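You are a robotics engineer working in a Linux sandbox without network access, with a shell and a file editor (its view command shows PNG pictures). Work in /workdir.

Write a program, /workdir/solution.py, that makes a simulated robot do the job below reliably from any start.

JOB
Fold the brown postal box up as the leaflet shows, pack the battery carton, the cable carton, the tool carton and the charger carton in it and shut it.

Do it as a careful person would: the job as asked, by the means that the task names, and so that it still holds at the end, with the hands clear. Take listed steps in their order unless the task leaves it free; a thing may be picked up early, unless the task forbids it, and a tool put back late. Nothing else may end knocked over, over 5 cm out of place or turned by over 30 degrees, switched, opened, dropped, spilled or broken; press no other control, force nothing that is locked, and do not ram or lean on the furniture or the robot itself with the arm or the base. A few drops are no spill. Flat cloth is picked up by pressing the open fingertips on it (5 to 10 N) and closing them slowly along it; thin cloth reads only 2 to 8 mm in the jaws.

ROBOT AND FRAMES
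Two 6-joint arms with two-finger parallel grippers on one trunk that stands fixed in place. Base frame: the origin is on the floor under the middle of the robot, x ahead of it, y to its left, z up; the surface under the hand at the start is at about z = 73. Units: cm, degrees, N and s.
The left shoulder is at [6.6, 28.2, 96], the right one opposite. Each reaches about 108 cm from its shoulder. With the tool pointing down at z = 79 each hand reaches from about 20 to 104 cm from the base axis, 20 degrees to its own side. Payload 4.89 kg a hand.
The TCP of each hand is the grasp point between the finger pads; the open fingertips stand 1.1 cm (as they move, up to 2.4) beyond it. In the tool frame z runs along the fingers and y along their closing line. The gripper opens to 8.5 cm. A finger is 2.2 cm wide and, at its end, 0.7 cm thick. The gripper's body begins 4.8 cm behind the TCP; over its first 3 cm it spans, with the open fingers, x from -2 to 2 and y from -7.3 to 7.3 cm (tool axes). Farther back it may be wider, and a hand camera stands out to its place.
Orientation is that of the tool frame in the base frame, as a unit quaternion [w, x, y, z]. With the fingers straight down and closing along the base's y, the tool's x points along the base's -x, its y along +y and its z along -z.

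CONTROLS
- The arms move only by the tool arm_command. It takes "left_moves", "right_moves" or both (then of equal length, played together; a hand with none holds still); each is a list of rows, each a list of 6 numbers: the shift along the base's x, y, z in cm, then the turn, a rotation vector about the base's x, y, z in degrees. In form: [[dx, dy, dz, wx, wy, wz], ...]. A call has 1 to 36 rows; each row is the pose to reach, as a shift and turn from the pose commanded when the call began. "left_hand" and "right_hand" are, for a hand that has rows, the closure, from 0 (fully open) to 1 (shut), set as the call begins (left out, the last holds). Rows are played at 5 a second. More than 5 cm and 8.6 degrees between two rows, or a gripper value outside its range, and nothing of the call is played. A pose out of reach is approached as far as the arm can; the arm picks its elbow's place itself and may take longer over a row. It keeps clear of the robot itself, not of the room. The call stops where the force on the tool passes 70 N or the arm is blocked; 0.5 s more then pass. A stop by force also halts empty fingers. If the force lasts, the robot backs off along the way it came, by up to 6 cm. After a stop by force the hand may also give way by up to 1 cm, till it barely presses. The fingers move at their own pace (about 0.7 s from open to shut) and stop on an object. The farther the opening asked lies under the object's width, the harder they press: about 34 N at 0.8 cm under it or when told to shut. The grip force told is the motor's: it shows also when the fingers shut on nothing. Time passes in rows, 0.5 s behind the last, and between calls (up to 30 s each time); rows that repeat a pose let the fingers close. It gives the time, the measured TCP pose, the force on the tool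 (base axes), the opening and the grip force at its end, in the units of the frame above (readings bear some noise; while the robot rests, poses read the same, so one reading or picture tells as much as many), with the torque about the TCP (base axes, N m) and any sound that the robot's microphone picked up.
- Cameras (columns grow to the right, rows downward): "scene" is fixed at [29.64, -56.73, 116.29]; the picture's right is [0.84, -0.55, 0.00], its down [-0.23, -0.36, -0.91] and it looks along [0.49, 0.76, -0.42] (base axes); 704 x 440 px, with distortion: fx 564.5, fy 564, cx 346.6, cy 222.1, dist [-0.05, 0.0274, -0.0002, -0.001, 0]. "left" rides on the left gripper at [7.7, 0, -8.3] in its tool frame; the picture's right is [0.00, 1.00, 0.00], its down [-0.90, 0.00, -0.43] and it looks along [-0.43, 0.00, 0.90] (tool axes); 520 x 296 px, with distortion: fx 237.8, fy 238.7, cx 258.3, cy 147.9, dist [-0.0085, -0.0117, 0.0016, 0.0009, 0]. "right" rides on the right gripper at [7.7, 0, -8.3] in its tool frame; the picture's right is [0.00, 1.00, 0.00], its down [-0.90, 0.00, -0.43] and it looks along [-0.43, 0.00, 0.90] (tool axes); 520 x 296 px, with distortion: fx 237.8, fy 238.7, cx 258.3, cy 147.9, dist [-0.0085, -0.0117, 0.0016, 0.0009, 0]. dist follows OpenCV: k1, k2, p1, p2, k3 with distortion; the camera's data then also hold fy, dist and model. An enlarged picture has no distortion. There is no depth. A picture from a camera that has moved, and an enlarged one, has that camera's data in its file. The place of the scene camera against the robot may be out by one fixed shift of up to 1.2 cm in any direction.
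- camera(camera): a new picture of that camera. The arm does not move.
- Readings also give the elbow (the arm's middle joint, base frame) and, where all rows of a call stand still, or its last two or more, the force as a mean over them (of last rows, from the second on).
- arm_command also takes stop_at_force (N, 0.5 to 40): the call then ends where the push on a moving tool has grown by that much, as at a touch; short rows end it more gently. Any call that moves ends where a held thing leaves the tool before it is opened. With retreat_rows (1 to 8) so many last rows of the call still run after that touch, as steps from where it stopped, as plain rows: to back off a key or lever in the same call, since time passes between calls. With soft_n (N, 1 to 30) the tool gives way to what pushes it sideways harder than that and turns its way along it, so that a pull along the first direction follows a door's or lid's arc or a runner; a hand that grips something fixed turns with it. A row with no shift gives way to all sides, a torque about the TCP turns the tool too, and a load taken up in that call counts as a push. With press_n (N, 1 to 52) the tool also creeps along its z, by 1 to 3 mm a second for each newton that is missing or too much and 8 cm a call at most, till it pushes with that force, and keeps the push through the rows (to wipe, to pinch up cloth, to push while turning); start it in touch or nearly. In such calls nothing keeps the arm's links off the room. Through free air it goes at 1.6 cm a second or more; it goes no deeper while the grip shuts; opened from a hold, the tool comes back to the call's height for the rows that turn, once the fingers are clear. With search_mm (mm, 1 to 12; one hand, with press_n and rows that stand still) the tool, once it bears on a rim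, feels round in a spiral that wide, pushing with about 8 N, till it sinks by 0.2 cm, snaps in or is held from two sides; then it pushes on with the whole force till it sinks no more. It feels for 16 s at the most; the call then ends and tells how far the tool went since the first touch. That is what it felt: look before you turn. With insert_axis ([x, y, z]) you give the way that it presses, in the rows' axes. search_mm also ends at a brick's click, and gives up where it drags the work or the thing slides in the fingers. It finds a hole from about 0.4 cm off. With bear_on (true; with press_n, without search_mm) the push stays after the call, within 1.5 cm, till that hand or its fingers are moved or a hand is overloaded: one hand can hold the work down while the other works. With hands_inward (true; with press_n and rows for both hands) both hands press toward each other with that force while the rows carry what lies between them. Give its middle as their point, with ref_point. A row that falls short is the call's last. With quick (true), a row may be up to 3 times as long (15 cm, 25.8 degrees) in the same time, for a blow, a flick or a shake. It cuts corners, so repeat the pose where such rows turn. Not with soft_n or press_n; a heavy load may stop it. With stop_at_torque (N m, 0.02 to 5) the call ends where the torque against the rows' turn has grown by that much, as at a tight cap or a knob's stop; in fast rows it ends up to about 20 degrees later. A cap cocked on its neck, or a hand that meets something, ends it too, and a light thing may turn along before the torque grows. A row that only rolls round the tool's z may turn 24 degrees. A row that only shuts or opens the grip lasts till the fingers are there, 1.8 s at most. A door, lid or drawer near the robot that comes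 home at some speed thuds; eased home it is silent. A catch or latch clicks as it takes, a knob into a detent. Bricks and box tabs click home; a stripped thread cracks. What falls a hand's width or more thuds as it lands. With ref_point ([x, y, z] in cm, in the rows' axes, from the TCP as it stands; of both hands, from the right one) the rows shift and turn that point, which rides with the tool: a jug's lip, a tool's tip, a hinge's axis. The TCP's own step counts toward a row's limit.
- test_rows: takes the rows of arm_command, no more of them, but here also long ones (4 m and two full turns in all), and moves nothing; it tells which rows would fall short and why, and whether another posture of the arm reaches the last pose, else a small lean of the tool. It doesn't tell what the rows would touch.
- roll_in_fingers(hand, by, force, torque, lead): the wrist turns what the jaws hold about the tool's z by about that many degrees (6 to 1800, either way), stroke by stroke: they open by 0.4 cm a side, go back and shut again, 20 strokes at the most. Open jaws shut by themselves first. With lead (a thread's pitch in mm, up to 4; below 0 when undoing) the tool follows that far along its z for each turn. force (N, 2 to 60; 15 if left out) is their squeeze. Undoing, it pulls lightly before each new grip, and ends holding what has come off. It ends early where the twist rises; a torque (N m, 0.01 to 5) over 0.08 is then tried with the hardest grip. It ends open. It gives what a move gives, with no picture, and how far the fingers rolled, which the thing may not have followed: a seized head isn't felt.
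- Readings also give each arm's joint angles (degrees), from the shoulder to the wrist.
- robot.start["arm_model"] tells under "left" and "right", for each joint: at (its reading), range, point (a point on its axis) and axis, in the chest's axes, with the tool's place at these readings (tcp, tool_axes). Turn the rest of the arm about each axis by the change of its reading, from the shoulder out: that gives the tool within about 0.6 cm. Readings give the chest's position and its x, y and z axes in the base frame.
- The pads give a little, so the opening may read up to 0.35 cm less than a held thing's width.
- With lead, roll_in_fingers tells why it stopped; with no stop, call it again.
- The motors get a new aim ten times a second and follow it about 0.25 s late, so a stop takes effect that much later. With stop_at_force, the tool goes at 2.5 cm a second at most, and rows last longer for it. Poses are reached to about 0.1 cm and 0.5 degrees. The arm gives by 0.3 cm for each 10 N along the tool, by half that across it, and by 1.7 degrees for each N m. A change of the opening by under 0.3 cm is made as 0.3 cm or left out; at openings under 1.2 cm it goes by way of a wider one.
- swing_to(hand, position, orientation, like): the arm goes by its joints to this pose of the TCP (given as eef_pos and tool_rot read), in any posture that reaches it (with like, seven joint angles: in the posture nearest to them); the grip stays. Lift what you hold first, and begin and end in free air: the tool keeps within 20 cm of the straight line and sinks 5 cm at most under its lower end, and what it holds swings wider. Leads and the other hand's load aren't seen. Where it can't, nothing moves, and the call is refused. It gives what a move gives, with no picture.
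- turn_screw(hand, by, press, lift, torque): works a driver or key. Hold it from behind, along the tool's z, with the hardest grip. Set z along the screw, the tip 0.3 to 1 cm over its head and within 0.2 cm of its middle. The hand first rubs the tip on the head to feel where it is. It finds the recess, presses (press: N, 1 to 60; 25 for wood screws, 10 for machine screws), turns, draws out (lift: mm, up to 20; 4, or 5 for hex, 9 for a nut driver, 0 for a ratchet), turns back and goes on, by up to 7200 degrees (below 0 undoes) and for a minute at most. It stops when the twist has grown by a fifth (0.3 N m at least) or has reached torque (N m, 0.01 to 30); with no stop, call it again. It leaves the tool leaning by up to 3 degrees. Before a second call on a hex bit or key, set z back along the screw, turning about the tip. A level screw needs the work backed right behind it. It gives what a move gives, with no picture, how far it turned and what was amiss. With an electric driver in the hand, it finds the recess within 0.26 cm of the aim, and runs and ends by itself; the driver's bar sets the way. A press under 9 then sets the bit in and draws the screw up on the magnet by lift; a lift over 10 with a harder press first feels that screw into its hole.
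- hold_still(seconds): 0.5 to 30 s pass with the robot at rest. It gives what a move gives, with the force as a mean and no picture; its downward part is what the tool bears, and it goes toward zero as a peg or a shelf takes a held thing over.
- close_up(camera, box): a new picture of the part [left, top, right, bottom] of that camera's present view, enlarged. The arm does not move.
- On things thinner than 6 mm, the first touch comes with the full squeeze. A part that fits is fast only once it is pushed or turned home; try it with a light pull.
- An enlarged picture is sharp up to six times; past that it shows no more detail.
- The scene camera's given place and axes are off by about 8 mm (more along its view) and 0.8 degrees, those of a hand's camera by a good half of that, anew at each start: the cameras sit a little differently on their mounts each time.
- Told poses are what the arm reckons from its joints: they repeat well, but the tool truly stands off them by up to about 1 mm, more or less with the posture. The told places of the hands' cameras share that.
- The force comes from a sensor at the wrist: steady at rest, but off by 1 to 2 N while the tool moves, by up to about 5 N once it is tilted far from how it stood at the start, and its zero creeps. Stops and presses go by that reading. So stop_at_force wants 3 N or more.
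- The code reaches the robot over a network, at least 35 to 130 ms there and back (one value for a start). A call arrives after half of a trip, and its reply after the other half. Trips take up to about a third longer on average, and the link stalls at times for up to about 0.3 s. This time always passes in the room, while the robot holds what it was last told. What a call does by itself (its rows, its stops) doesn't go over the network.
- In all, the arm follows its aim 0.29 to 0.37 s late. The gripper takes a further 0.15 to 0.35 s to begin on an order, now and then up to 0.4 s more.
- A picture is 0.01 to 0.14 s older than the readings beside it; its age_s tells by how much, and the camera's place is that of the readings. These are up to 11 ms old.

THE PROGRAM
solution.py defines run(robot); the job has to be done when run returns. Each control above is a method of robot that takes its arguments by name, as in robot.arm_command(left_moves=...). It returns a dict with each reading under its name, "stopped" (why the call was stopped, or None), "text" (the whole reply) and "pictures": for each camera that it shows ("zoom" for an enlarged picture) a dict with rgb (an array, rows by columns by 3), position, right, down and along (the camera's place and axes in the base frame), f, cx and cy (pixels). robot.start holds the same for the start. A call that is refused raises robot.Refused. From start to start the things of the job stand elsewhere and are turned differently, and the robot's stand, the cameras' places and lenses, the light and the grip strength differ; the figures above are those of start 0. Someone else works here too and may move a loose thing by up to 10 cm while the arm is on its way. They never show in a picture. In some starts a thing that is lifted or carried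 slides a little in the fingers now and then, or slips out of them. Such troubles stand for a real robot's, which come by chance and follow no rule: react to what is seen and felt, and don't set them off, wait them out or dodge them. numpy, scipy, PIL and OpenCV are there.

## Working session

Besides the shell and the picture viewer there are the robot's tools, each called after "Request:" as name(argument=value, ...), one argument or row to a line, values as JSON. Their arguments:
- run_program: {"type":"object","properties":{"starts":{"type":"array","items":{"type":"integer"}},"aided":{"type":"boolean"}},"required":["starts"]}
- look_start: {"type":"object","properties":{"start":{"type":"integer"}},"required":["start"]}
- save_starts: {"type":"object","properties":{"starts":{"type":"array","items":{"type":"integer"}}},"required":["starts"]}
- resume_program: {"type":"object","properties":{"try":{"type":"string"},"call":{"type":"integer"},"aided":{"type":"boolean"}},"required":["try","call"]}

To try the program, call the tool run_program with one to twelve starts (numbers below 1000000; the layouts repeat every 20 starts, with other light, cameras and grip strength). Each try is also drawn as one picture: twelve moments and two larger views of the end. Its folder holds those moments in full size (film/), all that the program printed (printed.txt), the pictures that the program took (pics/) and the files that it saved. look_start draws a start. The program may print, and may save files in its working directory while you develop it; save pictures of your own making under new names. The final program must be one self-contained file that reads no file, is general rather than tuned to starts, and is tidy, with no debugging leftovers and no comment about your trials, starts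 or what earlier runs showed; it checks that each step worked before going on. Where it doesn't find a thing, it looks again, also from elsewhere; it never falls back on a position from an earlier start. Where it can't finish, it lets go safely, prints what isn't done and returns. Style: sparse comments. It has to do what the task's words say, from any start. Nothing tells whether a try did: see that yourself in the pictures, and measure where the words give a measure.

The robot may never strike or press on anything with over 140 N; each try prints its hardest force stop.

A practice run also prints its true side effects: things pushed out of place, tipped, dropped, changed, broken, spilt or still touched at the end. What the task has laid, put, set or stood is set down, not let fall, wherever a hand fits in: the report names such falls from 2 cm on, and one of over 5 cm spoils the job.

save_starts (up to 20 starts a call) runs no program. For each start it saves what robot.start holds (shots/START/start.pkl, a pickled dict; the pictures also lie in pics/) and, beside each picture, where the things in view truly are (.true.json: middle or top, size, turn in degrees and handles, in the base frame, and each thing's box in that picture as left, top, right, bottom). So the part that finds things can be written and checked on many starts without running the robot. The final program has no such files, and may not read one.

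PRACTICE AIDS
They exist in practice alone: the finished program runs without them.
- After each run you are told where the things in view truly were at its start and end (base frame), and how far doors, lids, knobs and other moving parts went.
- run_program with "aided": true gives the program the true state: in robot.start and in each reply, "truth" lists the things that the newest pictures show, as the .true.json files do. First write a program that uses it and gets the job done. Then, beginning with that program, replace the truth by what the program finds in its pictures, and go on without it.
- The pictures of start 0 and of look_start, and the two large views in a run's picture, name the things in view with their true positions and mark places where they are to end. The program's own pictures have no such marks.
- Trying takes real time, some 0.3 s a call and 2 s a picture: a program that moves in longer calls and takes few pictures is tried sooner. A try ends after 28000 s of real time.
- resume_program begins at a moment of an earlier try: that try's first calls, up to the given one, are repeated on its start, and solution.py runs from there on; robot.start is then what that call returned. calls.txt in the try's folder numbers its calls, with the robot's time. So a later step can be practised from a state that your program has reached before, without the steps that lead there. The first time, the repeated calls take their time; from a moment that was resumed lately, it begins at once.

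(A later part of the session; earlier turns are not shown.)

Request:
run_program(
  starts=[0,2,5,10],
  aided=true,
)

```text
start 0: the program ran to its end; ended at 441 s after 193 calls; force stops 1, the hardest at 71 N; side effects: kit box lid is still touched; kit box right dust is still touched; picture: runs/029_start0/film.png
truly, at the start (base frame, cm): brown postal box middle [67.1, 10.6, 73.1], turned 28.0 degrees; battery carton middle [74.0, 36.4, 73.8], turned -108.0 degrees; brown postal box inside top [67.1, 10.8, 73.3], turned 28.0 degrees; cable carton middle [93.4, 42.9, 74.0], turned 53.0 degrees; tool carton middle [60.5, -15.8, 73.9], turned -113.0 degrees; charger carton middle [88.0, -15.8, 74.2], turned -25.0 degrees; brown postal box left front ear middle [62.5, -4.1, 73.1], turned to -0.0 degrees (shut 90.0, open 0.0); brown postal box left side middle [57.4, 5.3, 73.1], turned to 0.0 degrees (shut 90.0, open 0.0); brown postal box lid middle [57.3, 28.8, 73.1], turned to -0.0 degrees (shut 90.0, open 0.0); brown postal box right lid wing middle [66.0, 33.9, 73.1], turned to 0.0 degrees (shut 90.0, open 0.0); brown postal box lid flap middle [52.7, 37.3, 73.1], turned to 0.0 degrees (shut 90.0, open 0.0); brown postal box back wall middle [62.1, 20.0, 73.1], turned to -0.0 degrees (shut 90.0, open 0.0); brown postal box right back ear middle [71.9, 25.2, 73.1], turned to 0.0 degrees (shut 90.0, open 0.0); brown postal box front wall middle [72.2, 1.3, 73.1], turned to -0.0 degrees (shut 90.0, open 0.0); brown postal box wall top middle [73.5, -1.2, 73.1], turned to -0.0 degrees (shut 90.0, open 0.0); brown postal box inner wall middle [74.8, -3.6, 73.1], turned to -0.0 degrees (shut 90.0, open 0.0)
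truly, at the end (base frame, cm): brown postal box middle [48.2, -11.3, 73.2], turned -16.0 degrees; battery carton middle [47.9, -7.1, 74.2], turned -106.0 degrees; brown postal box inside top [48.3, -11.1, 73.3], turned -16.0 degrees; cable carton middle [61.3, 3.2, 74.3], turned -51.0 degrees; tool carton middle [67.4, 3.6, 74.9], turned -36.0 degrees; charger carton middle [71.3, 11.9, 74.2], turned -81.0 degrees; brown postal box right lid wing middle [63.8, 6.1, 73.1], turned to -0.1 degrees (shut 90.0, open 0.0); brown postal box back wall middle [51.2, -1.1, 73.2], turned to -0.2 degrees (shut 90.0, open 0.0); brown postal box lid middle [54.0, 8.6, 73.1], turned to 0.2 degrees (shut 90.0, open 0.0); brown postal box left back ear middle [44.7, -2.1, 75.6], turned to 88.3 degrees (shut 90.0, open 0.0); brown postal box right back ear middle [56.1, -5.3, 75.7], turned to 87.0 degrees (shut 90.0, open 0.0); brown postal box left lid wing middle [45.0, 11.5, 74.6], turned to 49.6 degrees (shut 90.0, open 0.0); brown postal box lid flap middle [56.7, 17.9, 73.2], turned to 0.4 degrees (shut 90.0, open 0.0); brown postal box left side middle [39.9, -8.9, 75.6], turned to 89.5 degrees (shut 90.0, open 0.0); brown postal box right side middle [56.6, -13.7, 75.6], turned to 89.0 degrees (shut 90.0, open 0.0); brown postal box inner wall middle [46.1, -18.5, 75.7], turned to 94.1 degrees (shut 90.0, open 0.0)
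truly, parts that move: brown postal box left front ear turns from 90 (shut) to 0 (open) degrees: -0 at the start, -27.9 to 156 on the way, 89.6 at the end; brown postal box left side turns from 90 (shut) to 0 (open) degrees: 0 at the start, 0 to 146.5 on the way, 89.5 at the end; brown postal box lid turns from 90 (shut) to 0 (open) degrees: -0 at the start, -0.3 to 0.3 on the way, 0.2 at the end; brown postal box right lid wing turns from 90 (shut) to 0 (open) degrees: 0 at the start, -0.2 to 0.8 on the way, -0.1 at the end; brown postal box lid flap turns from 90 (shut) to 0 (open) degrees: 0 at the start, 0 to 0.4 on the way, 0.4 at the end; brown postal box back wall turns from 90 (shut) to 0 (open) degrees: -0 at the start, -0.3 to 0.9 on the way, -0.2 at the end; brown postal box right back ear turns from 90 (shut) to 0 (open) degrees: 0 at the start, -17.3 to 154.8 on the way, 87 at the end; brown postal box front wall turns from 90 (shut) to 0 (open) degrees: -0 at the start, -0.1 to 92.8 on the way, 89.4 at the end

start 2: the program ran to its end; ended at 559 s after 248 calls; force stops 1, the hardest at 73 N; side effects: kit box lid is still touched; kit box flap is still touched; picture: runs/029_start2/film.png
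truly, at the start (base frame, cm): brown postal box middle [54.4, 18.0, 73.1], turned -174.0 degrees; battery carton middle [42.2, 43.3, 73.8], turned 58.0 degrees; brown postal box inside top [54.4, 17.8, 73.3], turned -174.0 degrees; cable carton middle [55.9, 42.4, 74.0], turned 48.0 degrees; tool carton middle [49.0, -22.8, 73.9], turned 36.0 degrees; charger carton middle [60.6, -32.5, 74.2], turned -164.0 degrees; brown postal box inner wall middle [52.8, 34.1, 73.1], turned to 0.0 degrees (shut 90.0, open 0.0); brown postal box wall top middle [53.1, 31.3, 73.1], turned to -0.0 degrees (shut 90.0, open 0.0); brown postal box front wall middle [53.4, 28.6, 73.1], turned to -0.0 degrees (shut 90.0, open 0.0); brown postal box left front ear middle [64.4, 29.7, 73.1], turned to -0.0 degrees (shut 90.0, open 0.0); brown postal box right front ear middle [42.3, 27.6, 73.1], turned to -0.0 degrees (shut 90.0, open 0.0); brown postal box lid middle [56.4, -2.7, 73.1], turned to 0.0 degrees (shut 90.0, open 0.0); brown postal box left side middle [65.4, 19.0, 73.1], turned to 0.0 degrees (shut 90.0, open 0.0); brown postal box lid flap middle [57.3, -12.3, 73.1], turned to 0.0 degrees (shut 90.0, open 0.0); postal box leaflet middle [79.0, 1.5, 86.3], turned -89.0 degrees; brown postal box right lid wing middle [46.4, -3.9, 73.1], turned to 0.0 degrees (shut 90.0, open 0.0)
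truly, at the end (base frame, cm): brown postal box middle [47.7, 14.6, 73.1], turned 179.0 degrees; battery carton middle [45.0, 11.3, 74.1], turned 89.0 degrees; brown postal box inside top [47.7, 14.4, 73.3], turned 179.0 degrees; cable carton middle [44.2, 17.3, 74.3], turned 179.0 degrees; tool carton middle [50.9, 17.3, 74.2], turned 89.0 degrees; charger carton middle [52.2, 11.6, 74.5], turned -91.0 degrees; brown postal box lid flap middle [47.8, 21.7, 80.1], turned to 80.2 degrees (shut 90.0, open 0.0); brown postal box right lid wing middle [39.4, 14.4, 78.3], turned to 87.5 degrees (shut 90.0, open 0.0); brown postal box wall top middle [47.8, 22.4, 78.0], turned to 92.4 degrees (shut 90.0, open 0.0); brown postal box right side middle [39.0, 14.7, 75.6], turned to 89.3 degrees (shut 90.0, open 0.0); brown postal box inner wall middle [47.8, 22.0, 75.6], turned to 86.7 degrees (shut 90.0, open 0.0); brown postal box front wall middle [47.8, 22.7, 75.6], turned to 89.4 degrees (shut 90.0, open 0.0); brown postal box lid middle [47.7, 13.5, 80.0], turned to 79.2 degrees (shut 90.0, open 0.0); brown postal box left lid wing middle [56.0, 14.1, 78.3], turned to 87.5 degrees (shut 90.0, open 0.0); brown postal box right back ear middle [41.6, 6.8, 75.6], turned to 89.3 degrees (shut 90.0, open 0.0); brown postal box left side middle [56.3, 14.4, 75.6], turned to 89.3 degrees (shut 90.0, open 0.0)
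truly, parts that move: brown postal box inner wall turns from 90 (shut) to 0 (open) degrees: 0 at the start, 0 to 108.7 on the way, 86.7 at the end; brown postal box wall top turns from 90 (shut) to 0 (open) degrees: -0 at the start, -0 to 97.7 on the way, 92.4 at the end; brown postal box front wall turns from 90 (shut) to 0 (open) degrees: -0 at the start, -0.1 to 92.1 on the way, 89.4 at the end; brown postal box left front ear turns from 90 (shut) to 0 (open) degrees: -0 at the start, -21.5 to 154 on the way, 89.7 at the end; brown postal box right front ear turns from 90 (shut) to 0 (open) degrees: -0 at the start, -27.9 to 156.1 on the way, 89.7 at the end; brown postal box lid turns from 90 (shut) to 0 (open) degrees: 0 at the start, -1.1 to 79.3 on the way, 79.2 at the end; brown postal box left side turns from 90 (shut) to 0 (open) degrees: 0 at the start, 0 to 143.8 on the way, 89.3 at the end; brown postal box lid flap turns from 90 (shut) to 0 (open) degrees: 0 at the start, 0 to 156.5 on the way, 80.2 at the end

start 5: the program ran to its end; ended at 415 s after 184 calls; force stops 1, the hardest at 70 N; side effects: kit box lid is still touched; kit box left dust is still touched; picture: runs/029_start5/film.png
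truly, at the start (base frame, cm): brown postal box middle [52.5, -5.9, 73.1], turned 14.0 degrees; battery carton middle [46.2, 33.7, 73.8], turned -73.0 degrees; brown postal box inside top [52.4, -5.8, 73.3], turned 14.0 degrees; cable carton middle [61.8, 33.8, 74.0], turned -98.0 degrees; tool carton middle [44.3, -39.8, 73.9], turned 53.0 degrees; charger carton middle [66.3, -28.3, 74.2], turned -122.0 degrees; brown postal box inner wall middle [56.3, -21.6, 73.1], turned to 0.0 degrees (shut 90.0, open 0.0); brown postal box wall top middle [55.7, -19.0, 73.1], turned to -0.0 degrees (shut 90.0, open 0.0); brown postal box front wall middle [55.0, -16.2, 73.1], turned to -0.0 degrees (shut 90.0, open 0.0); brown postal box right lid wing middle [57.2, 16.9, 73.1], turned to 0.0 degrees (shut 90.0, open 0.0); brown postal box right front ear middle [65.8, -13.7, 73.1], turned to -0.0 degrees (shut 90.0, open 0.0); brown postal box left front ear middle [44.3, -19.0, 73.1], turned to -0.0 degrees (shut 90.0, open 0.0); brown postal box lid flap middle [45.2, 23.6, 73.1], turned to 0.0 degrees (shut 90.0, open 0.0); brown postal box right back ear middle [60.7, 7.0, 73.1], turned to 0.0 degrees (shut 90.0, open 0.0); brown postal box lid middle [47.5, 14.2, 73.1], turned to 0.0 degrees (shut 90.0, open 0.0); postal box leaflet middle [78.4, 1.0, 86.3], turned -90.0 degrees
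truly, at the end (base frame, cm): brown postal box middle [49.5, -12.0, 73.1], turned 0.0 degrees; battery carton middle [46.7, -8.8, 74.1], turned -90.0 degrees; tool carton middle [52.6, -14.6, 74.2], turned 90.0 degrees; charger carton middle [54.1, -9.1, 74.5], turned -90.0 degrees; brown postal box left lid wing middle [39.3, 9.0, 73.2], turned to 0.2 degrees (shut 90.0, open 0.0); brown postal box back wall middle [49.5, -1.4, 73.1], turned to -0.0 degrees (shut 90.0, open 0.0); brown postal box lid middle [49.4, 8.7, 73.1], turned to 0.0 degrees (shut 90.0, open 0.0); brown postal box left back ear middle [43.6, -4.1, 75.6], turned to 89.1 degrees (shut 90.0, open 0.0); brown postal box right back ear middle [55.4, -4.1, 75.6], turned to 88.5 degrees (shut 90.0, open 0.0); brown postal box right lid wing middle [59.5, 9.1, 73.2], turned to 0.4 degrees (shut 90.0, open 0.0); brown postal box lid flap middle [49.4, 18.4, 73.2], turned to 0.0 degrees (shut 90.0, open 0.0); brown postal box left side middle [40.8, -12.0, 75.6], turned to 89.6 degrees (shut 90.0, open 0.0); brown postal box right side middle [58.2, -12.0, 75.6], turned to 89.2 degrees (shut 90.0, open 0.0); brown postal box inner wall middle [49.5, -19.5, 75.6], turned to 88.9 degrees (shut 90.0, open 0.0); brown postal box right front ear middle [55.3, -19.8, 75.6], turned to 89.6 degrees (shut 90.0, open 0.0); postal box leaflet middle [78.4, 1.0, 86.3], turned -90.0 degrees
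truly, parts that move: brown postal box inner wall turns from 90 (shut) to 0 (open) degrees: 0 at the start, 0 to 107.3 on the way, 88.9 at the end; brown postal box wall top turns from 90 (shut) to 0 (open) degrees: -0 at the start, -0 to 97.3 on the way, 90.3 at the end; brown postal box front wall turns from 90 (shut) to 0 (open) degrees: -0 at the start, -0.1 to 92 on the way, 89.4 at the end; brown postal box right lid wing turns from 90 (shut) to 0 (open) degrees: 0 at the start, 0 to 0.4 on the way, 0.4 at the end; brown postal box right front ear turns from 90 (shut) to 0 (open) degrees: -0 at the start, -24.2 to 155.1 on the way, 89.6 at the end; brown postal box left front ear turns from 90 (shut) to 0 (open) degrees: -0 at the start, -27.9 to 155 on the way, 89.6 at the end; brown postal box lid flap turns from 90 (shut) to 0 (open) degrees: 0 at the start, 0 to 0 on the way, 0 at the end; brown postal box right back ear turns from 90 (shut) to 0 (open) degrees: 0 at the start, -24.2 to 154.3 on the way, 88.5 at the end

start 10: the program ran to its end; ended at 587 s after 251 calls; force stops 1, the hardest at 80 N; side effects: kit box lid is still touched; picture: runs/029_start10/film.png
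truly, at the start (base frame, cm): brown postal box middle [71.2, -7.6, 73.1], turned -2.0 degrees; battery carton middle [65.5, 31.5, 73.8], turned -132.0 degrees; brown postal box inside top [71.2, -7.4, 73.3], turned -2.0 degrees; cable carton middle [88.0, 25.9, 74.0], turned 167.0 degrees; tool carton middle [64.3, -34.4, 73.9], turned 21.0 degrees; charger carton middle [74.3, -37.2, 74.2], turned 129.0 degrees; brown postal box lid flap middle [72.0, 22.8, 73.1], turned to 0.0 degrees (shut 90.0, open 0.0); brown postal box lid middle [71.8, 13.1, 73.1], turned to 0.0 degrees (shut 90.0, open 0.0); brown postal box left lid wing middle [61.7, 13.7, 73.1], turned to 0.0 degrees (shut 90.0, open 0.0); brown postal box right lid wing middle [81.9, 13.2, 73.1], turned to 0.0 degrees (shut 90.0, open 0.0); brown postal box inner wall middle [70.7, -23.7, 73.1], turned to 0.0 degrees (shut 90.0, open 0.0); brown postal box wall top middle [70.8, -21.0, 73.1], turned to -0.0 degrees (shut 90.0, open 0.0); brown postal box back wall middle [71.5, 3.0, 73.1], turned to -0.0 degrees (shut 90.0, open 0.0); brown postal box front wall middle [70.9, -18.2, 73.1], turned to -0.0 degrees (shut 90.0, open 0.0); brown postal box left back ear middle [60.4, 3.3, 73.1], turned to 0.0 degrees (shut 90.0, open 0.0); brown postal box left front ear middle [59.8, -18.0, 73.1], turned to -0.0 degrees (shut 90.0, open 0.0)
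truly, at the end (base frame, cm): brown postal box middle [65.0, -14.3, 73.1], turned 0.0 degrees; battery carton middle [62.0, -11.1, 74.1], turned -89.0 degrees; charger carton middle [69.6, -11.4, 74.5], turned 90.0 degrees; brown postal box lid flap middle [65.0, -21.5, 80.1], turned to 79.0 degrees (shut 90.0, open 0.0); brown postal box left lid wing middle [56.7, -14.1, 78.2], turned to 87.5 degrees (shut 90.0, open 0.0); brown postal box wall top middle [65.0, -22.2, 78.0], turned to 93.4 degrees (shut 90.0, open 0.0); brown postal box left side middle [56.3, -14.4, 75.6], turned to 89.5 degrees (shut 90.0, open 0.0); brown postal box front wall middle [65.0, -22.5, 75.6], turned to 89.4 degrees (shut 90.0, open 0.0); brown postal box lid middle [65.0, -13.2, 80.0], turned to 79.3 degrees (shut 90.0, open 0.0); brown postal box right lid wing middle [73.3, -14.0, 78.2], turned to 87.6 degrees (shut 90.0, open 0.0); brown postal box left back ear middle [59.0, -6.5, 75.6], turned to 89.3 degrees (shut 90.0, open 0.0); brown postal box right side middle [73.6, -14.3, 75.6], turned to 89.5 degrees (shut 90.0, open 0.0); brown postal box back wall middle [64.9, -6.0, 75.6], turned to 86.0 degrees (shut 90.0, open 0.0); brown postal box right back ear middle [70.8, -6.4, 75.6], turned to 89.3 degrees (shut 90.0, open 0.0); postal box leaflet middle [98.2, -2.6, 86.3], turned -89.0 degrees
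truly, parts that move: brown postal box lid flap turns from 90 (shut) to 0 (open) degrees: 0 at the start, 0 to 155.5 on the way, 79 at the end; brown postal box lid turns from 90 (shut) to 0 (open) degrees: 0 at the start, -0.9 to 79.5 on the way, 79.3 at the end; brown postal box left lid wing turns from 90 (shut) to 0 (open) degrees: 0 at the start, 0 to 104.5 on the way, 87.5 at the end; brown postal box right lid wing turns from 90 (shut) to 0 (open) degrees: 0 at the start, 0 to 101.2 on the way, 87.6 at the end; brown postal box inner wall turns from 90 (shut) to 0 (open) degrees: 0 at the start, 0 to 109.4 on the way, 85.8 at the end; brown postal box wall top turns from 90 (shut) to 0 (open) degrees: -0 at the start, -0 to 98.5 on the way, 93.4 at the end; brown postal box back wall turns from 90 (shut) to 0 (open) degrees: -0 at the start, -0.2 to 90.5 on the way, 86 at the end; brown postal box front wall turns from 90 (shut) to 0 (open) degrees: -0 at the start, -0.1 to 92.5 on the way, 89.4 at the end
```

```bash
cd /workdir && for d in runs/029_*; do echo $d; tail -n 7 $d/log.txt | cut -c1-200; done
```

```text
runs/029_start0
                   widths, **how)
                   ^^^^^^^^^^^^^^
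  File "solution.py", line 242, in move
    raise Stopped(f"a move was {why}")
<run_path>.Stopped: a move was stopped in row 6 (left hand): the force on the tool passed its limit at 71 N (the readings are from after the stop); the commanded pose is now the measured one

#193 t=441 crash: [48.2 -11.3 -16]  L(-4 2 9|0.0) R(-2 -1 5|3.4) #193 stopped in row 6 (left hand): the force on the tool passed its limit at 71 N (the readings are from after the 
runs/029_start10
                   widths, **how)
                   ^^^^^^^^^^^^^^
  File "solution.py", line 242, in move
    raise Stopped(f"a move was {why}")
<run_path>.Stopped: a move was stopped in row 3 (right hand): the force on the tool passed its limit at 80 N (the readings are from after the stop); the commanded pose is now the measured one

#251 t=587 crash: [65.0 -14.4 0] Ls=90 Lid=79 L(0 1 1|4.5) R(-4 0 5|1.0) #251 stopped in row 3 (right hand): the force on the tool passed its limit at 80 N (the readings are from after the
runs/029_start2
                   widths, **how)
                   ^^^^^^^^^^^^^^
  File "solution.py", line 242, in move
    raise Stopped(f"a move was {why}")
<run_path>.Stopped: a move was stopped in row 4 (left hand): the force on the tool passed its limit at 73 N (the readings are from after the stop); the commanded pose is now the measured one

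#248 t=559 crash: [47.7 14.6 179] Lw=88 Rw=88 Fl=80 L(-2 1 5|0.4) R(-0 -2 0|4.4) #248 stopped in row 4 (left hand): the force on the tool passed its limit at 73 N (the readings are from after the 
runs/029_start5
                   widths, **how)
                   ^^^^^^^^^^^^^^
  File "solution.py", line 242, in move
    raise Stopped(f"a move was {why}")
<run_path>.Stopped: a move was stopped in row 6 (left hand): the force on the tool passed its limit at 70 N (the readings are from after the stop); the commanded pose is now the measured one

#184 t=415 crash: [49.5 -12.0 0]  L(-2 1 2|0.0) R(0 -2 4|3.4) #184 stopped in row 6 (left hand): the force on the tool passed its limit at 70 N (the readings are from after the 
```

```bash
cd /workdir && ls && wc -l src/*.py dev/*.py && cat build.sh last.sh
```

```text
build.sh
dev
last.sh
pics
runs
shots
solution.py
src
src_old
start0
tmp
  246 src/a_core.py
  104 src/d_bench.py
  199 src/e_fold.py
   45 src/f_pack.py
  116 src/g_lid.py
   60 dev/aid.py
   18 dev/aims.py
   24 dev/e1.py
   28 dev/e2.py
   21 dev/e3.py
   21 dev/e4.py
   84 dev/fake.py
   75 dev/lib0.py
   28 dev/t1.py
    9 dev/t10.py
   28 dev/t11.py
   55 dev/t12.py
   83 dev/t13.py
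   15 dev/t14.py
   38 dev/t15.py
   12 dev/t2.py
   10 dev/t3.py
   21 dev/t4.py
    5 dev/t5.py
   12 dev/t6.py
   14 dev/t7.py
   22 dev/t8.py
   19 dev/t9.py
 1412 total
#!/bin/bash
cd /workdir; cat src/[a-y]*.py dev/aid.py dev/$1.py > solution.py
if [ -n "$2" ]; then python3 dev/aims.py $2 $3 >> solution.py; fi
#!/bin/bash
cd /workdir; n=$(ls runs | tail -1 | cut -c1-3); for d in runs/${n}_*; do echo $d; cat $d/log.txt; done
```

```bash
cd /workdir && cat src/a_core.py src/d_bench.py
```

```text
"""Folds the postal box, packs the four cartons and shuts the lid.

Box frame: u across the box, away from the robot; v from the front wall to the lid;
z up from the table; the origin is the middle of the bottom. Units: cm, degrees, N.
"""
import re

import cv2
import numpy as np
from scipy.optimize import least_squares
from scipy.spatial.transform import Rotation

U, V, Z = np.eye(3)
HANDS = ("left", "right")
TABLE_Z = 73.0
CARD = 0.3
OPEN = 8.52


class Failed(Exception):
    """A step did not work and could not be put right."""


class Stopped(Failed):
    """The robot ended a move early."""


def unit(a):
    a = np.asarray(a, float)
    return a / np.linalg.norm(a)


def sin(degrees):
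    return np.sin(np.radians(degrees))


def cos(degrees):
    return np.cos(np.radians(degrees))


def turn(axis, degrees):
    return Rotation.from_rotvec(np.radians(degrees) * np.asarray(axis, float)).as_matrix()


def rotvec(matrix):
    return np.degrees(Rotation.from_matrix(matrix).as_rotvec())


def tool_axes(fingers, camera_side):
    z = unit(fingers)
    x = unit(camera_side - z * np.dot(camera_side, z))
    return np.column_stack([x, np.cross(z, x), z])


def leaning(toward, degrees, camera_side=-U):
    """Tool axes with the fingers down and the wrist leaning to a level direction."""
    return turn(np.cross(Z, unit(toward)), degrees) @ tool_axes(-Z, camera_side)


def steps(start, end, size):
    return np.linspace(start, end, int(np.ceil(abs(end - start) / size)) + 1)


def fingertip_reach(width):
    """How far the fingertips stand beyond the TCP at this opening."""
    return np.sqrt(5.75 ** 2 - (width / 2 - 0.57) ** 2) - 3.32


def tip_corners(width=0.0):
    return np.array([[x, y * (width / 2 + 0.7), fingertip_reach(width)]
                     for x in (-1.1, 1.1) for y in (-1, 1)])


def tips_at(u, v, z, axes, width=0.0):
    """Pose with the middle of the fingertips over (u, v) and their lowest point at z."""
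    corners = tip_corners(width) @ axes.T
    middle = corners.mean(0)
    return np.array([u - middle[0], v - middle[1], z - corners[:, 2].min()]), axes


def shifted(pose, by):
    return pose[0] + by, pose[1]


def at_height(pose, z):
    return np.array([pose[0][0], pose[0][1], z]), pose[1]


class Panel:
    """A panel of the flat blank; `out` points from its crease to its free edge."""

    def __init__(self, parent, crease, out, outline):
        self.parent = parent
        self.crease = np.array([*crease, CARD / 2])
        self.out = np.asarray(out, float)
        self.outline = np.array([[u, v, CARD / 2] for u, v in outline])


def both_halves(half):
    return half + [(-u, v) for u, v in reversed(half)]


def blank_panels():
    panels = {
        "bottom": Panel(None, (0, 0), V, both_halves([(8.65, -8.16), (8.65, 8.16)])),
        "front wall": Panel("bottom", (0, -8.16), -V, both_halves([(8.7, -8.16), (8.7, -13.07)])),
        "wall top": Panel("front wall", (0, -13.07), -V, both_halves([(8.35, -13.07), (8.35, -13.76)])),
        "inner wall": Panel("wall top", (0, -13.76), -V, both_halves(
            [(8.35, -13.76), (8.0, -18.5), (6.5, -18.5), (6.2, -18.76), (3.3, -18.76), (3.0, -18.5)])),
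        "back wall": Panel("bottom", (0, 8.16), V, both_halves([(8.7, 8.16), (8.7, 13.06)])),
        "lid": Panel("back wall", (0, 13.06), V, both_halves([(8.19, 13.06), (8.19, 28.35)])),
        "flap": Panel("lid", (0, 28.35), V, both_halves([(7.7, 28.35), (6.6, 32.4)])),
    }
    for name, s in (("near", -1), ("far", 1)):
        def add(part, parent, crease, out, outline):
            panels[f"{name} {part}"] = Panel(parent, (s * crease[0], crease[1]), out,
                                             [(s * u, v) for u, v in outline])
        add("side", "bottom", (8.65, 0), s * U, [(8.65, -7.82), (13.55, -7.82), (13.55, 7.82), (8.65, 7.82)])
        add("front ear", f"{name} side", (8.65, -7.82), -V,
            [(8.95, -7.82), (13.3, -7.82), (13.3, -12.0), (12.2, -13.7), (8.95, -13.7)])
        add("back ear", f"{name} side", (8.65, 7.82), V,
            [(8.95, 7.82), (13.3, 7.82), (13.3, 11.5), (12.3, 13.35), (8.95, 13.35)])
        add("wing", "lid", (8.19, 0), s * U,
            [(8.19, 13.65), (9.2, 13.9), (10.7, 15.2), (11.7, 16.8), (12.25, 18.1), (12.25, 26.05), (8.19, 27.65)])
    return panels


PANELS = blank_panels()


def panel_frames(angles):
    """For each panel (R, t), taking its flat points to where they are with these folds."""
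    frames = {}
    for name, panel in PANELS.items():
        rot, shift = frames.get(panel.parent, (np.eye(3), np.zeros(3)))
        fold = turn(np.cross(panel.out, Z), angles.get(name, 0.0))
        frames[name] = rot @ fold, shift + rot @ (panel.crease - fold @ panel.crease)
    return frames


class Crease:
    """The arc of one panel, with the panels that carry it folded by `angles`."""

    def __init__(self, name, angles=None):
        panel = PANELS[name]
        rot, shift = panel_frames(angles or {})[panel.parent]
        self.origin, self.out, self.up = rot @ panel.crease + shift, rot @ panel.out, rot @ Z

    def along(self, angle):
        return cos(angle) * self.out + sin(angle) * self.up

    def normal(self, angle):
        return self.along(angle + 90)

    def outside(self, angle, radius):
        return self.origin + radius * self.along(angle) - CARD / 2 * self.normal(angle)


class BoxFrame:
    """Where the box lies. `side` is 1 with the lid to the robot's left, -1 to its right."""

    def __init__(self, x, y, yaw, side, z=TABLE_Z):
        self.origin, self.yaw, self.side = np.array([x, y, z], float), yaw, side
        self.axes = turn(Z, yaw) @ np.diag([1, side, 1])

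    def to_world(self, points):
        return np.asarray(points) @ self.axes.T + self.origin

    def to_box(self, points):
        return (np.asarray(points) - self.origin) @ self.axes

    def world_pose(self, pose):
        return self.to_world(pose[0]), self.axes @ pose[1] @ np.diag([1, self.side, 1])

    def box_pose(self, pose):
        return self.to_box(pose[0]), self.axes.T @ pose[1] @ np.diag([1, self.side, 1])


class Arms:
    """Plays lists of absolute poses (position, axes) and keeps the newest readings."""

    def __init__(self, robot):
        self.robot = robot
        self.reading = robot.start
        self.aim = {hand: self.pose(hand) for hand in HANDS}
        self.zero = {hand: np.zeros(3) for hand in HANDS}
        self.clicks = 0

    def pose(self, hand):
        w, x, y, z = self.reading[f"{hand}_tool_rot"]
        return np.array(self.reading[f"{hand}_eef_pos"]), Rotation.from_quat([x, y, z, w]).as_matrix()

    def force(self, hand):
        return self.reading.get(f"{hand}_mean force", self.reading[f"{hand}_ft_force"]) - self.zero[hand]

    def settle(self, hand):
        """In free air: makes up for a pose that is off its aim and zeroes the force."""
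        goal, here = self.aim[hand], self.pose(hand)
        if np.linalg.norm(goal[0] - here[0]) > 0.2 or np.linalg.norm(rotvec(goal[1] @ here[1].T)) > 1.2:
            dbg('resync', hand, goal[0] - here[0], rotvec(goal[1] @ here[1].T))
            self.aim[hand] = here
            self.move({hand: [goal]}, rest=2)
        self.zero[hand] = self.zero[hand] + self.force(hand)

    def width(self, hand):
        return self.reading[f"{hand}_grip_width"]

    def _rows(self, paths, step, rest):
        rows = {hand: [] for hand in paths}
        last = {hand: self.aim[hand] for hand in paths}
        for i in range(max(map(len, paths.values()))):
            goals = {hand: path[min(i, len(path) - 1)] for hand, path in paths.items()}
            legs = {hand: (goal[0] - last[hand][0], rotvec(goal[1] @ last[hand][1].T))
                    for hand, goal in goals.items()}
            count = int(max(max(np.linalg.norm(shift) / step, np.linalg.norm(spin) / 8.3)
                            for shift, spin in legs.values())) + 1
            for hand, (shift, spin) in legs.items():
                rows[hand] += [(last[hand][0] + shift * k / count, turn(spin, k / count) @ last[hand][1])
                               for k in range(1, count + 1)]
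            last = goals
        return {hand: poses + poses[-1:] * rest for hand, poses in rows.items()}

    def move(self, paths, widths=None, step=4.5, rest=0, carrying=False, **options):
        """Both paths advance waypoint by waypoint; `rest` rows stand still at the end."""
        rows = self._rows(paths, step, rest)
        grips = {f"{hand}_hand": float(np.clip(1 - width / OPEN, 0, 1)) for hand, width in (widths or {}).items()}
        stops = 0
        while all(rows.values()):
            moves = {f"{hand}_moves": [np.r_[p - self.aim[hand][0], rotvec(axes @ self.aim[hand][1].T)].tolist()
                                       for p, axes in poses[:36]] for hand, poses in rows.items()}
            self.reading = self.robot.arm_command(**moves, **grips, **options)
            self.clicks += (self.reading.get("heard") or "").count("click")
            why = self.reading["stopped"]
            if not why:
                self.aim.update({hand: poses[:36][-1] for hand, poses in rows.items()})
                rows = {hand: poses[36:] for hand, poses in rows.items()}
                continue
            before, self.aim = self.aim, {hand: self.pose(hand) for hand in HANDS}
            stops += 1
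            # Card that springs away from a finger ends a call like a lost load does.
            if "left the tool" not in why or carrying or stops > 4:
                raise Stopped(f"a move was {why}")
            row = re.search(r"row (\d+)", why)
            done = int(row.group(1)) - 1 if row else 0
            rows = self._rows({hand: rows[hand][done:] or rows[hand][-1:] if hand in rows else [before[hand]]
                               for hand in HANDS}, max(step, 1.5), 0)


CLEAR = 9.0
GIVE = 0.04
DOWN = tool_axes(-Z, -U)
ARM_BASES = {"left": np.array([6.0, 42.0, 96.0]), "right": np.array([6.0, -42.0, 96.0])}


def spare_reach(hand, pose):
    """How much farther the arm could stretch at this pose."""
    wrist = pose[0] - 24.2 * pose[1][:, 2] - ARM_BASES[hand]
    return 80.5 - np.hypot(np.sqrt(wrist[0] ** 2 + wrist[1] ** 2 - 13.3 ** 2) - 10, wrist[2])


def view_pose(hand, target, height, camera_side=-U):
    """Pose from which the hand camera sees a point past the fingers, as steeply as the reach allows."""
    for slant in range(0, 40, 4):
        axes = leaning(-camera_side, 17 - slant, camera_side)
        pose = target + height * (cos(slant) * Z + sin(slant) * camera_side) - axes @ [7.7, 0, -8.3], axes
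        if spare_reach(hand, pose) > 1.5:
            break
    return pose


class Bench:
    """Moves and looks in the box frame. `front` and `rear` are the hands at those ends."""

    def __init__(self, arms, eyes, box):
        self.arms, self.eyes, self.box = arms, eyes, box
        self.rear, self.front = HANDS if box.side > 0 else HANDS[::-1]
        self.angles = {}

    def other(self, hand):
        return self.front if hand == self.rear else self.rear

    def end(self, hand):
        return V if hand == self.rear else -V

    def nearer_hand(self, point):
        return min(HANDS, key=lambda hand: np.linalg.norm(self.box.to_world(point) - ARM_BASES[hand]))

    def aim(self, hand):
        return self.box.box_pose(self.arms.aim[hand])

    def pose(self, hand):
        return self.box.box_pose(self.arms.pose(hand))

    def force(self, hand):
        return self.arms.force(hand) @ self.box.axes

    def move(self, paths, widths=None, **how):
        self.arms.move({hand: [self.box.world_pose(pose) for pose in path] for hand, path in paths.items()},
                       widths, **how)

    def grip(self, hand, width, **how):
        self.move({hand: [self.aim(hand)]}, {hand: width}, rest=1, **how)
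        return self.arms.width(hand)

    def travel(self, goals, widths=None, height=CLEAR, **how):
        """Up, across and down to each goal, which lies in free air."""
        paths = {}
        for hand, goal in goals.items():
            here = self.aim(hand)
            paths[hand] = [at_height(here, max(height, here[0][2])), at_height(goal, max(height, goal[0][2])), goal]
        self.move(paths, widths, rest=2, **how)
        for hand in goals:
            self.arms.settle(hand)

    def aside(self, hand):
        return tips_at(-6, 7 + 33 * self.end(hand)[1], 20, DOWN)

    def step_aside(self, hand):
        self.travel({hand: self.aside(hand)}, height=14)

    def press(self, hand, pose, newtons):
        """Presses straight down from a touch pose, correcting for the give of the arm."""
        self.move({hand: [pose, shifted(pose, -newtons * GIVE * (Z + 0.3 * U))]}, step=0.8, rest=1)
        for _ in range(4):
            missing = newtons * Z - self.force(hand)
            if np.linalg.norm(missing) < 2 + 0.07 * newtons:
                break
            self.move({hand: [shifted(self.aim(hand), -GIVE * (missing + 0.3 * missing[2] * U))]}, rest=1)

    def hold(self, hand, v, lean, newtons, width=3.5):
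        """Holds the blank down on its middle line with two fingertips."""
        pose = tips_at(0, v, CARD, leaning(self.end(hand), lean, self.end(hand)), width)
        self.travel({hand: shifted(pose, 0.8 * Z), self.other(hand): self.aside(self.other(hand))}, {hand: width}, 12)
        self.press(hand, pose, newtons)
        self.log("hold")

    def let_go(self, hand):
        touch = self.pose(hand)
        self.move({hand: [touch, shifted(touch, 1.0 * Z)]}, {hand: self.arms.width(hand) + 0.5}, step=0.8)

    def view(self, hand, point, height):
        pose = view_pose(hand, self.box.to_world(point), height, -self.box.axes[:, 0])
        self.travel({hand: self.box.box_pose(pose)}, {hand: OPEN}, 14)

    def look(self, hand, v, loose=(), height=34):
        """Finds the box again from above, and the angles of the loose panels."""
        self.view(hand, [-1, v, 0], height)
        self.box, angles = self.eyes.box(hand, self.box, self.angles, loose)
        self.angles.update(angles)
        self.log(f"look {angles}")
```

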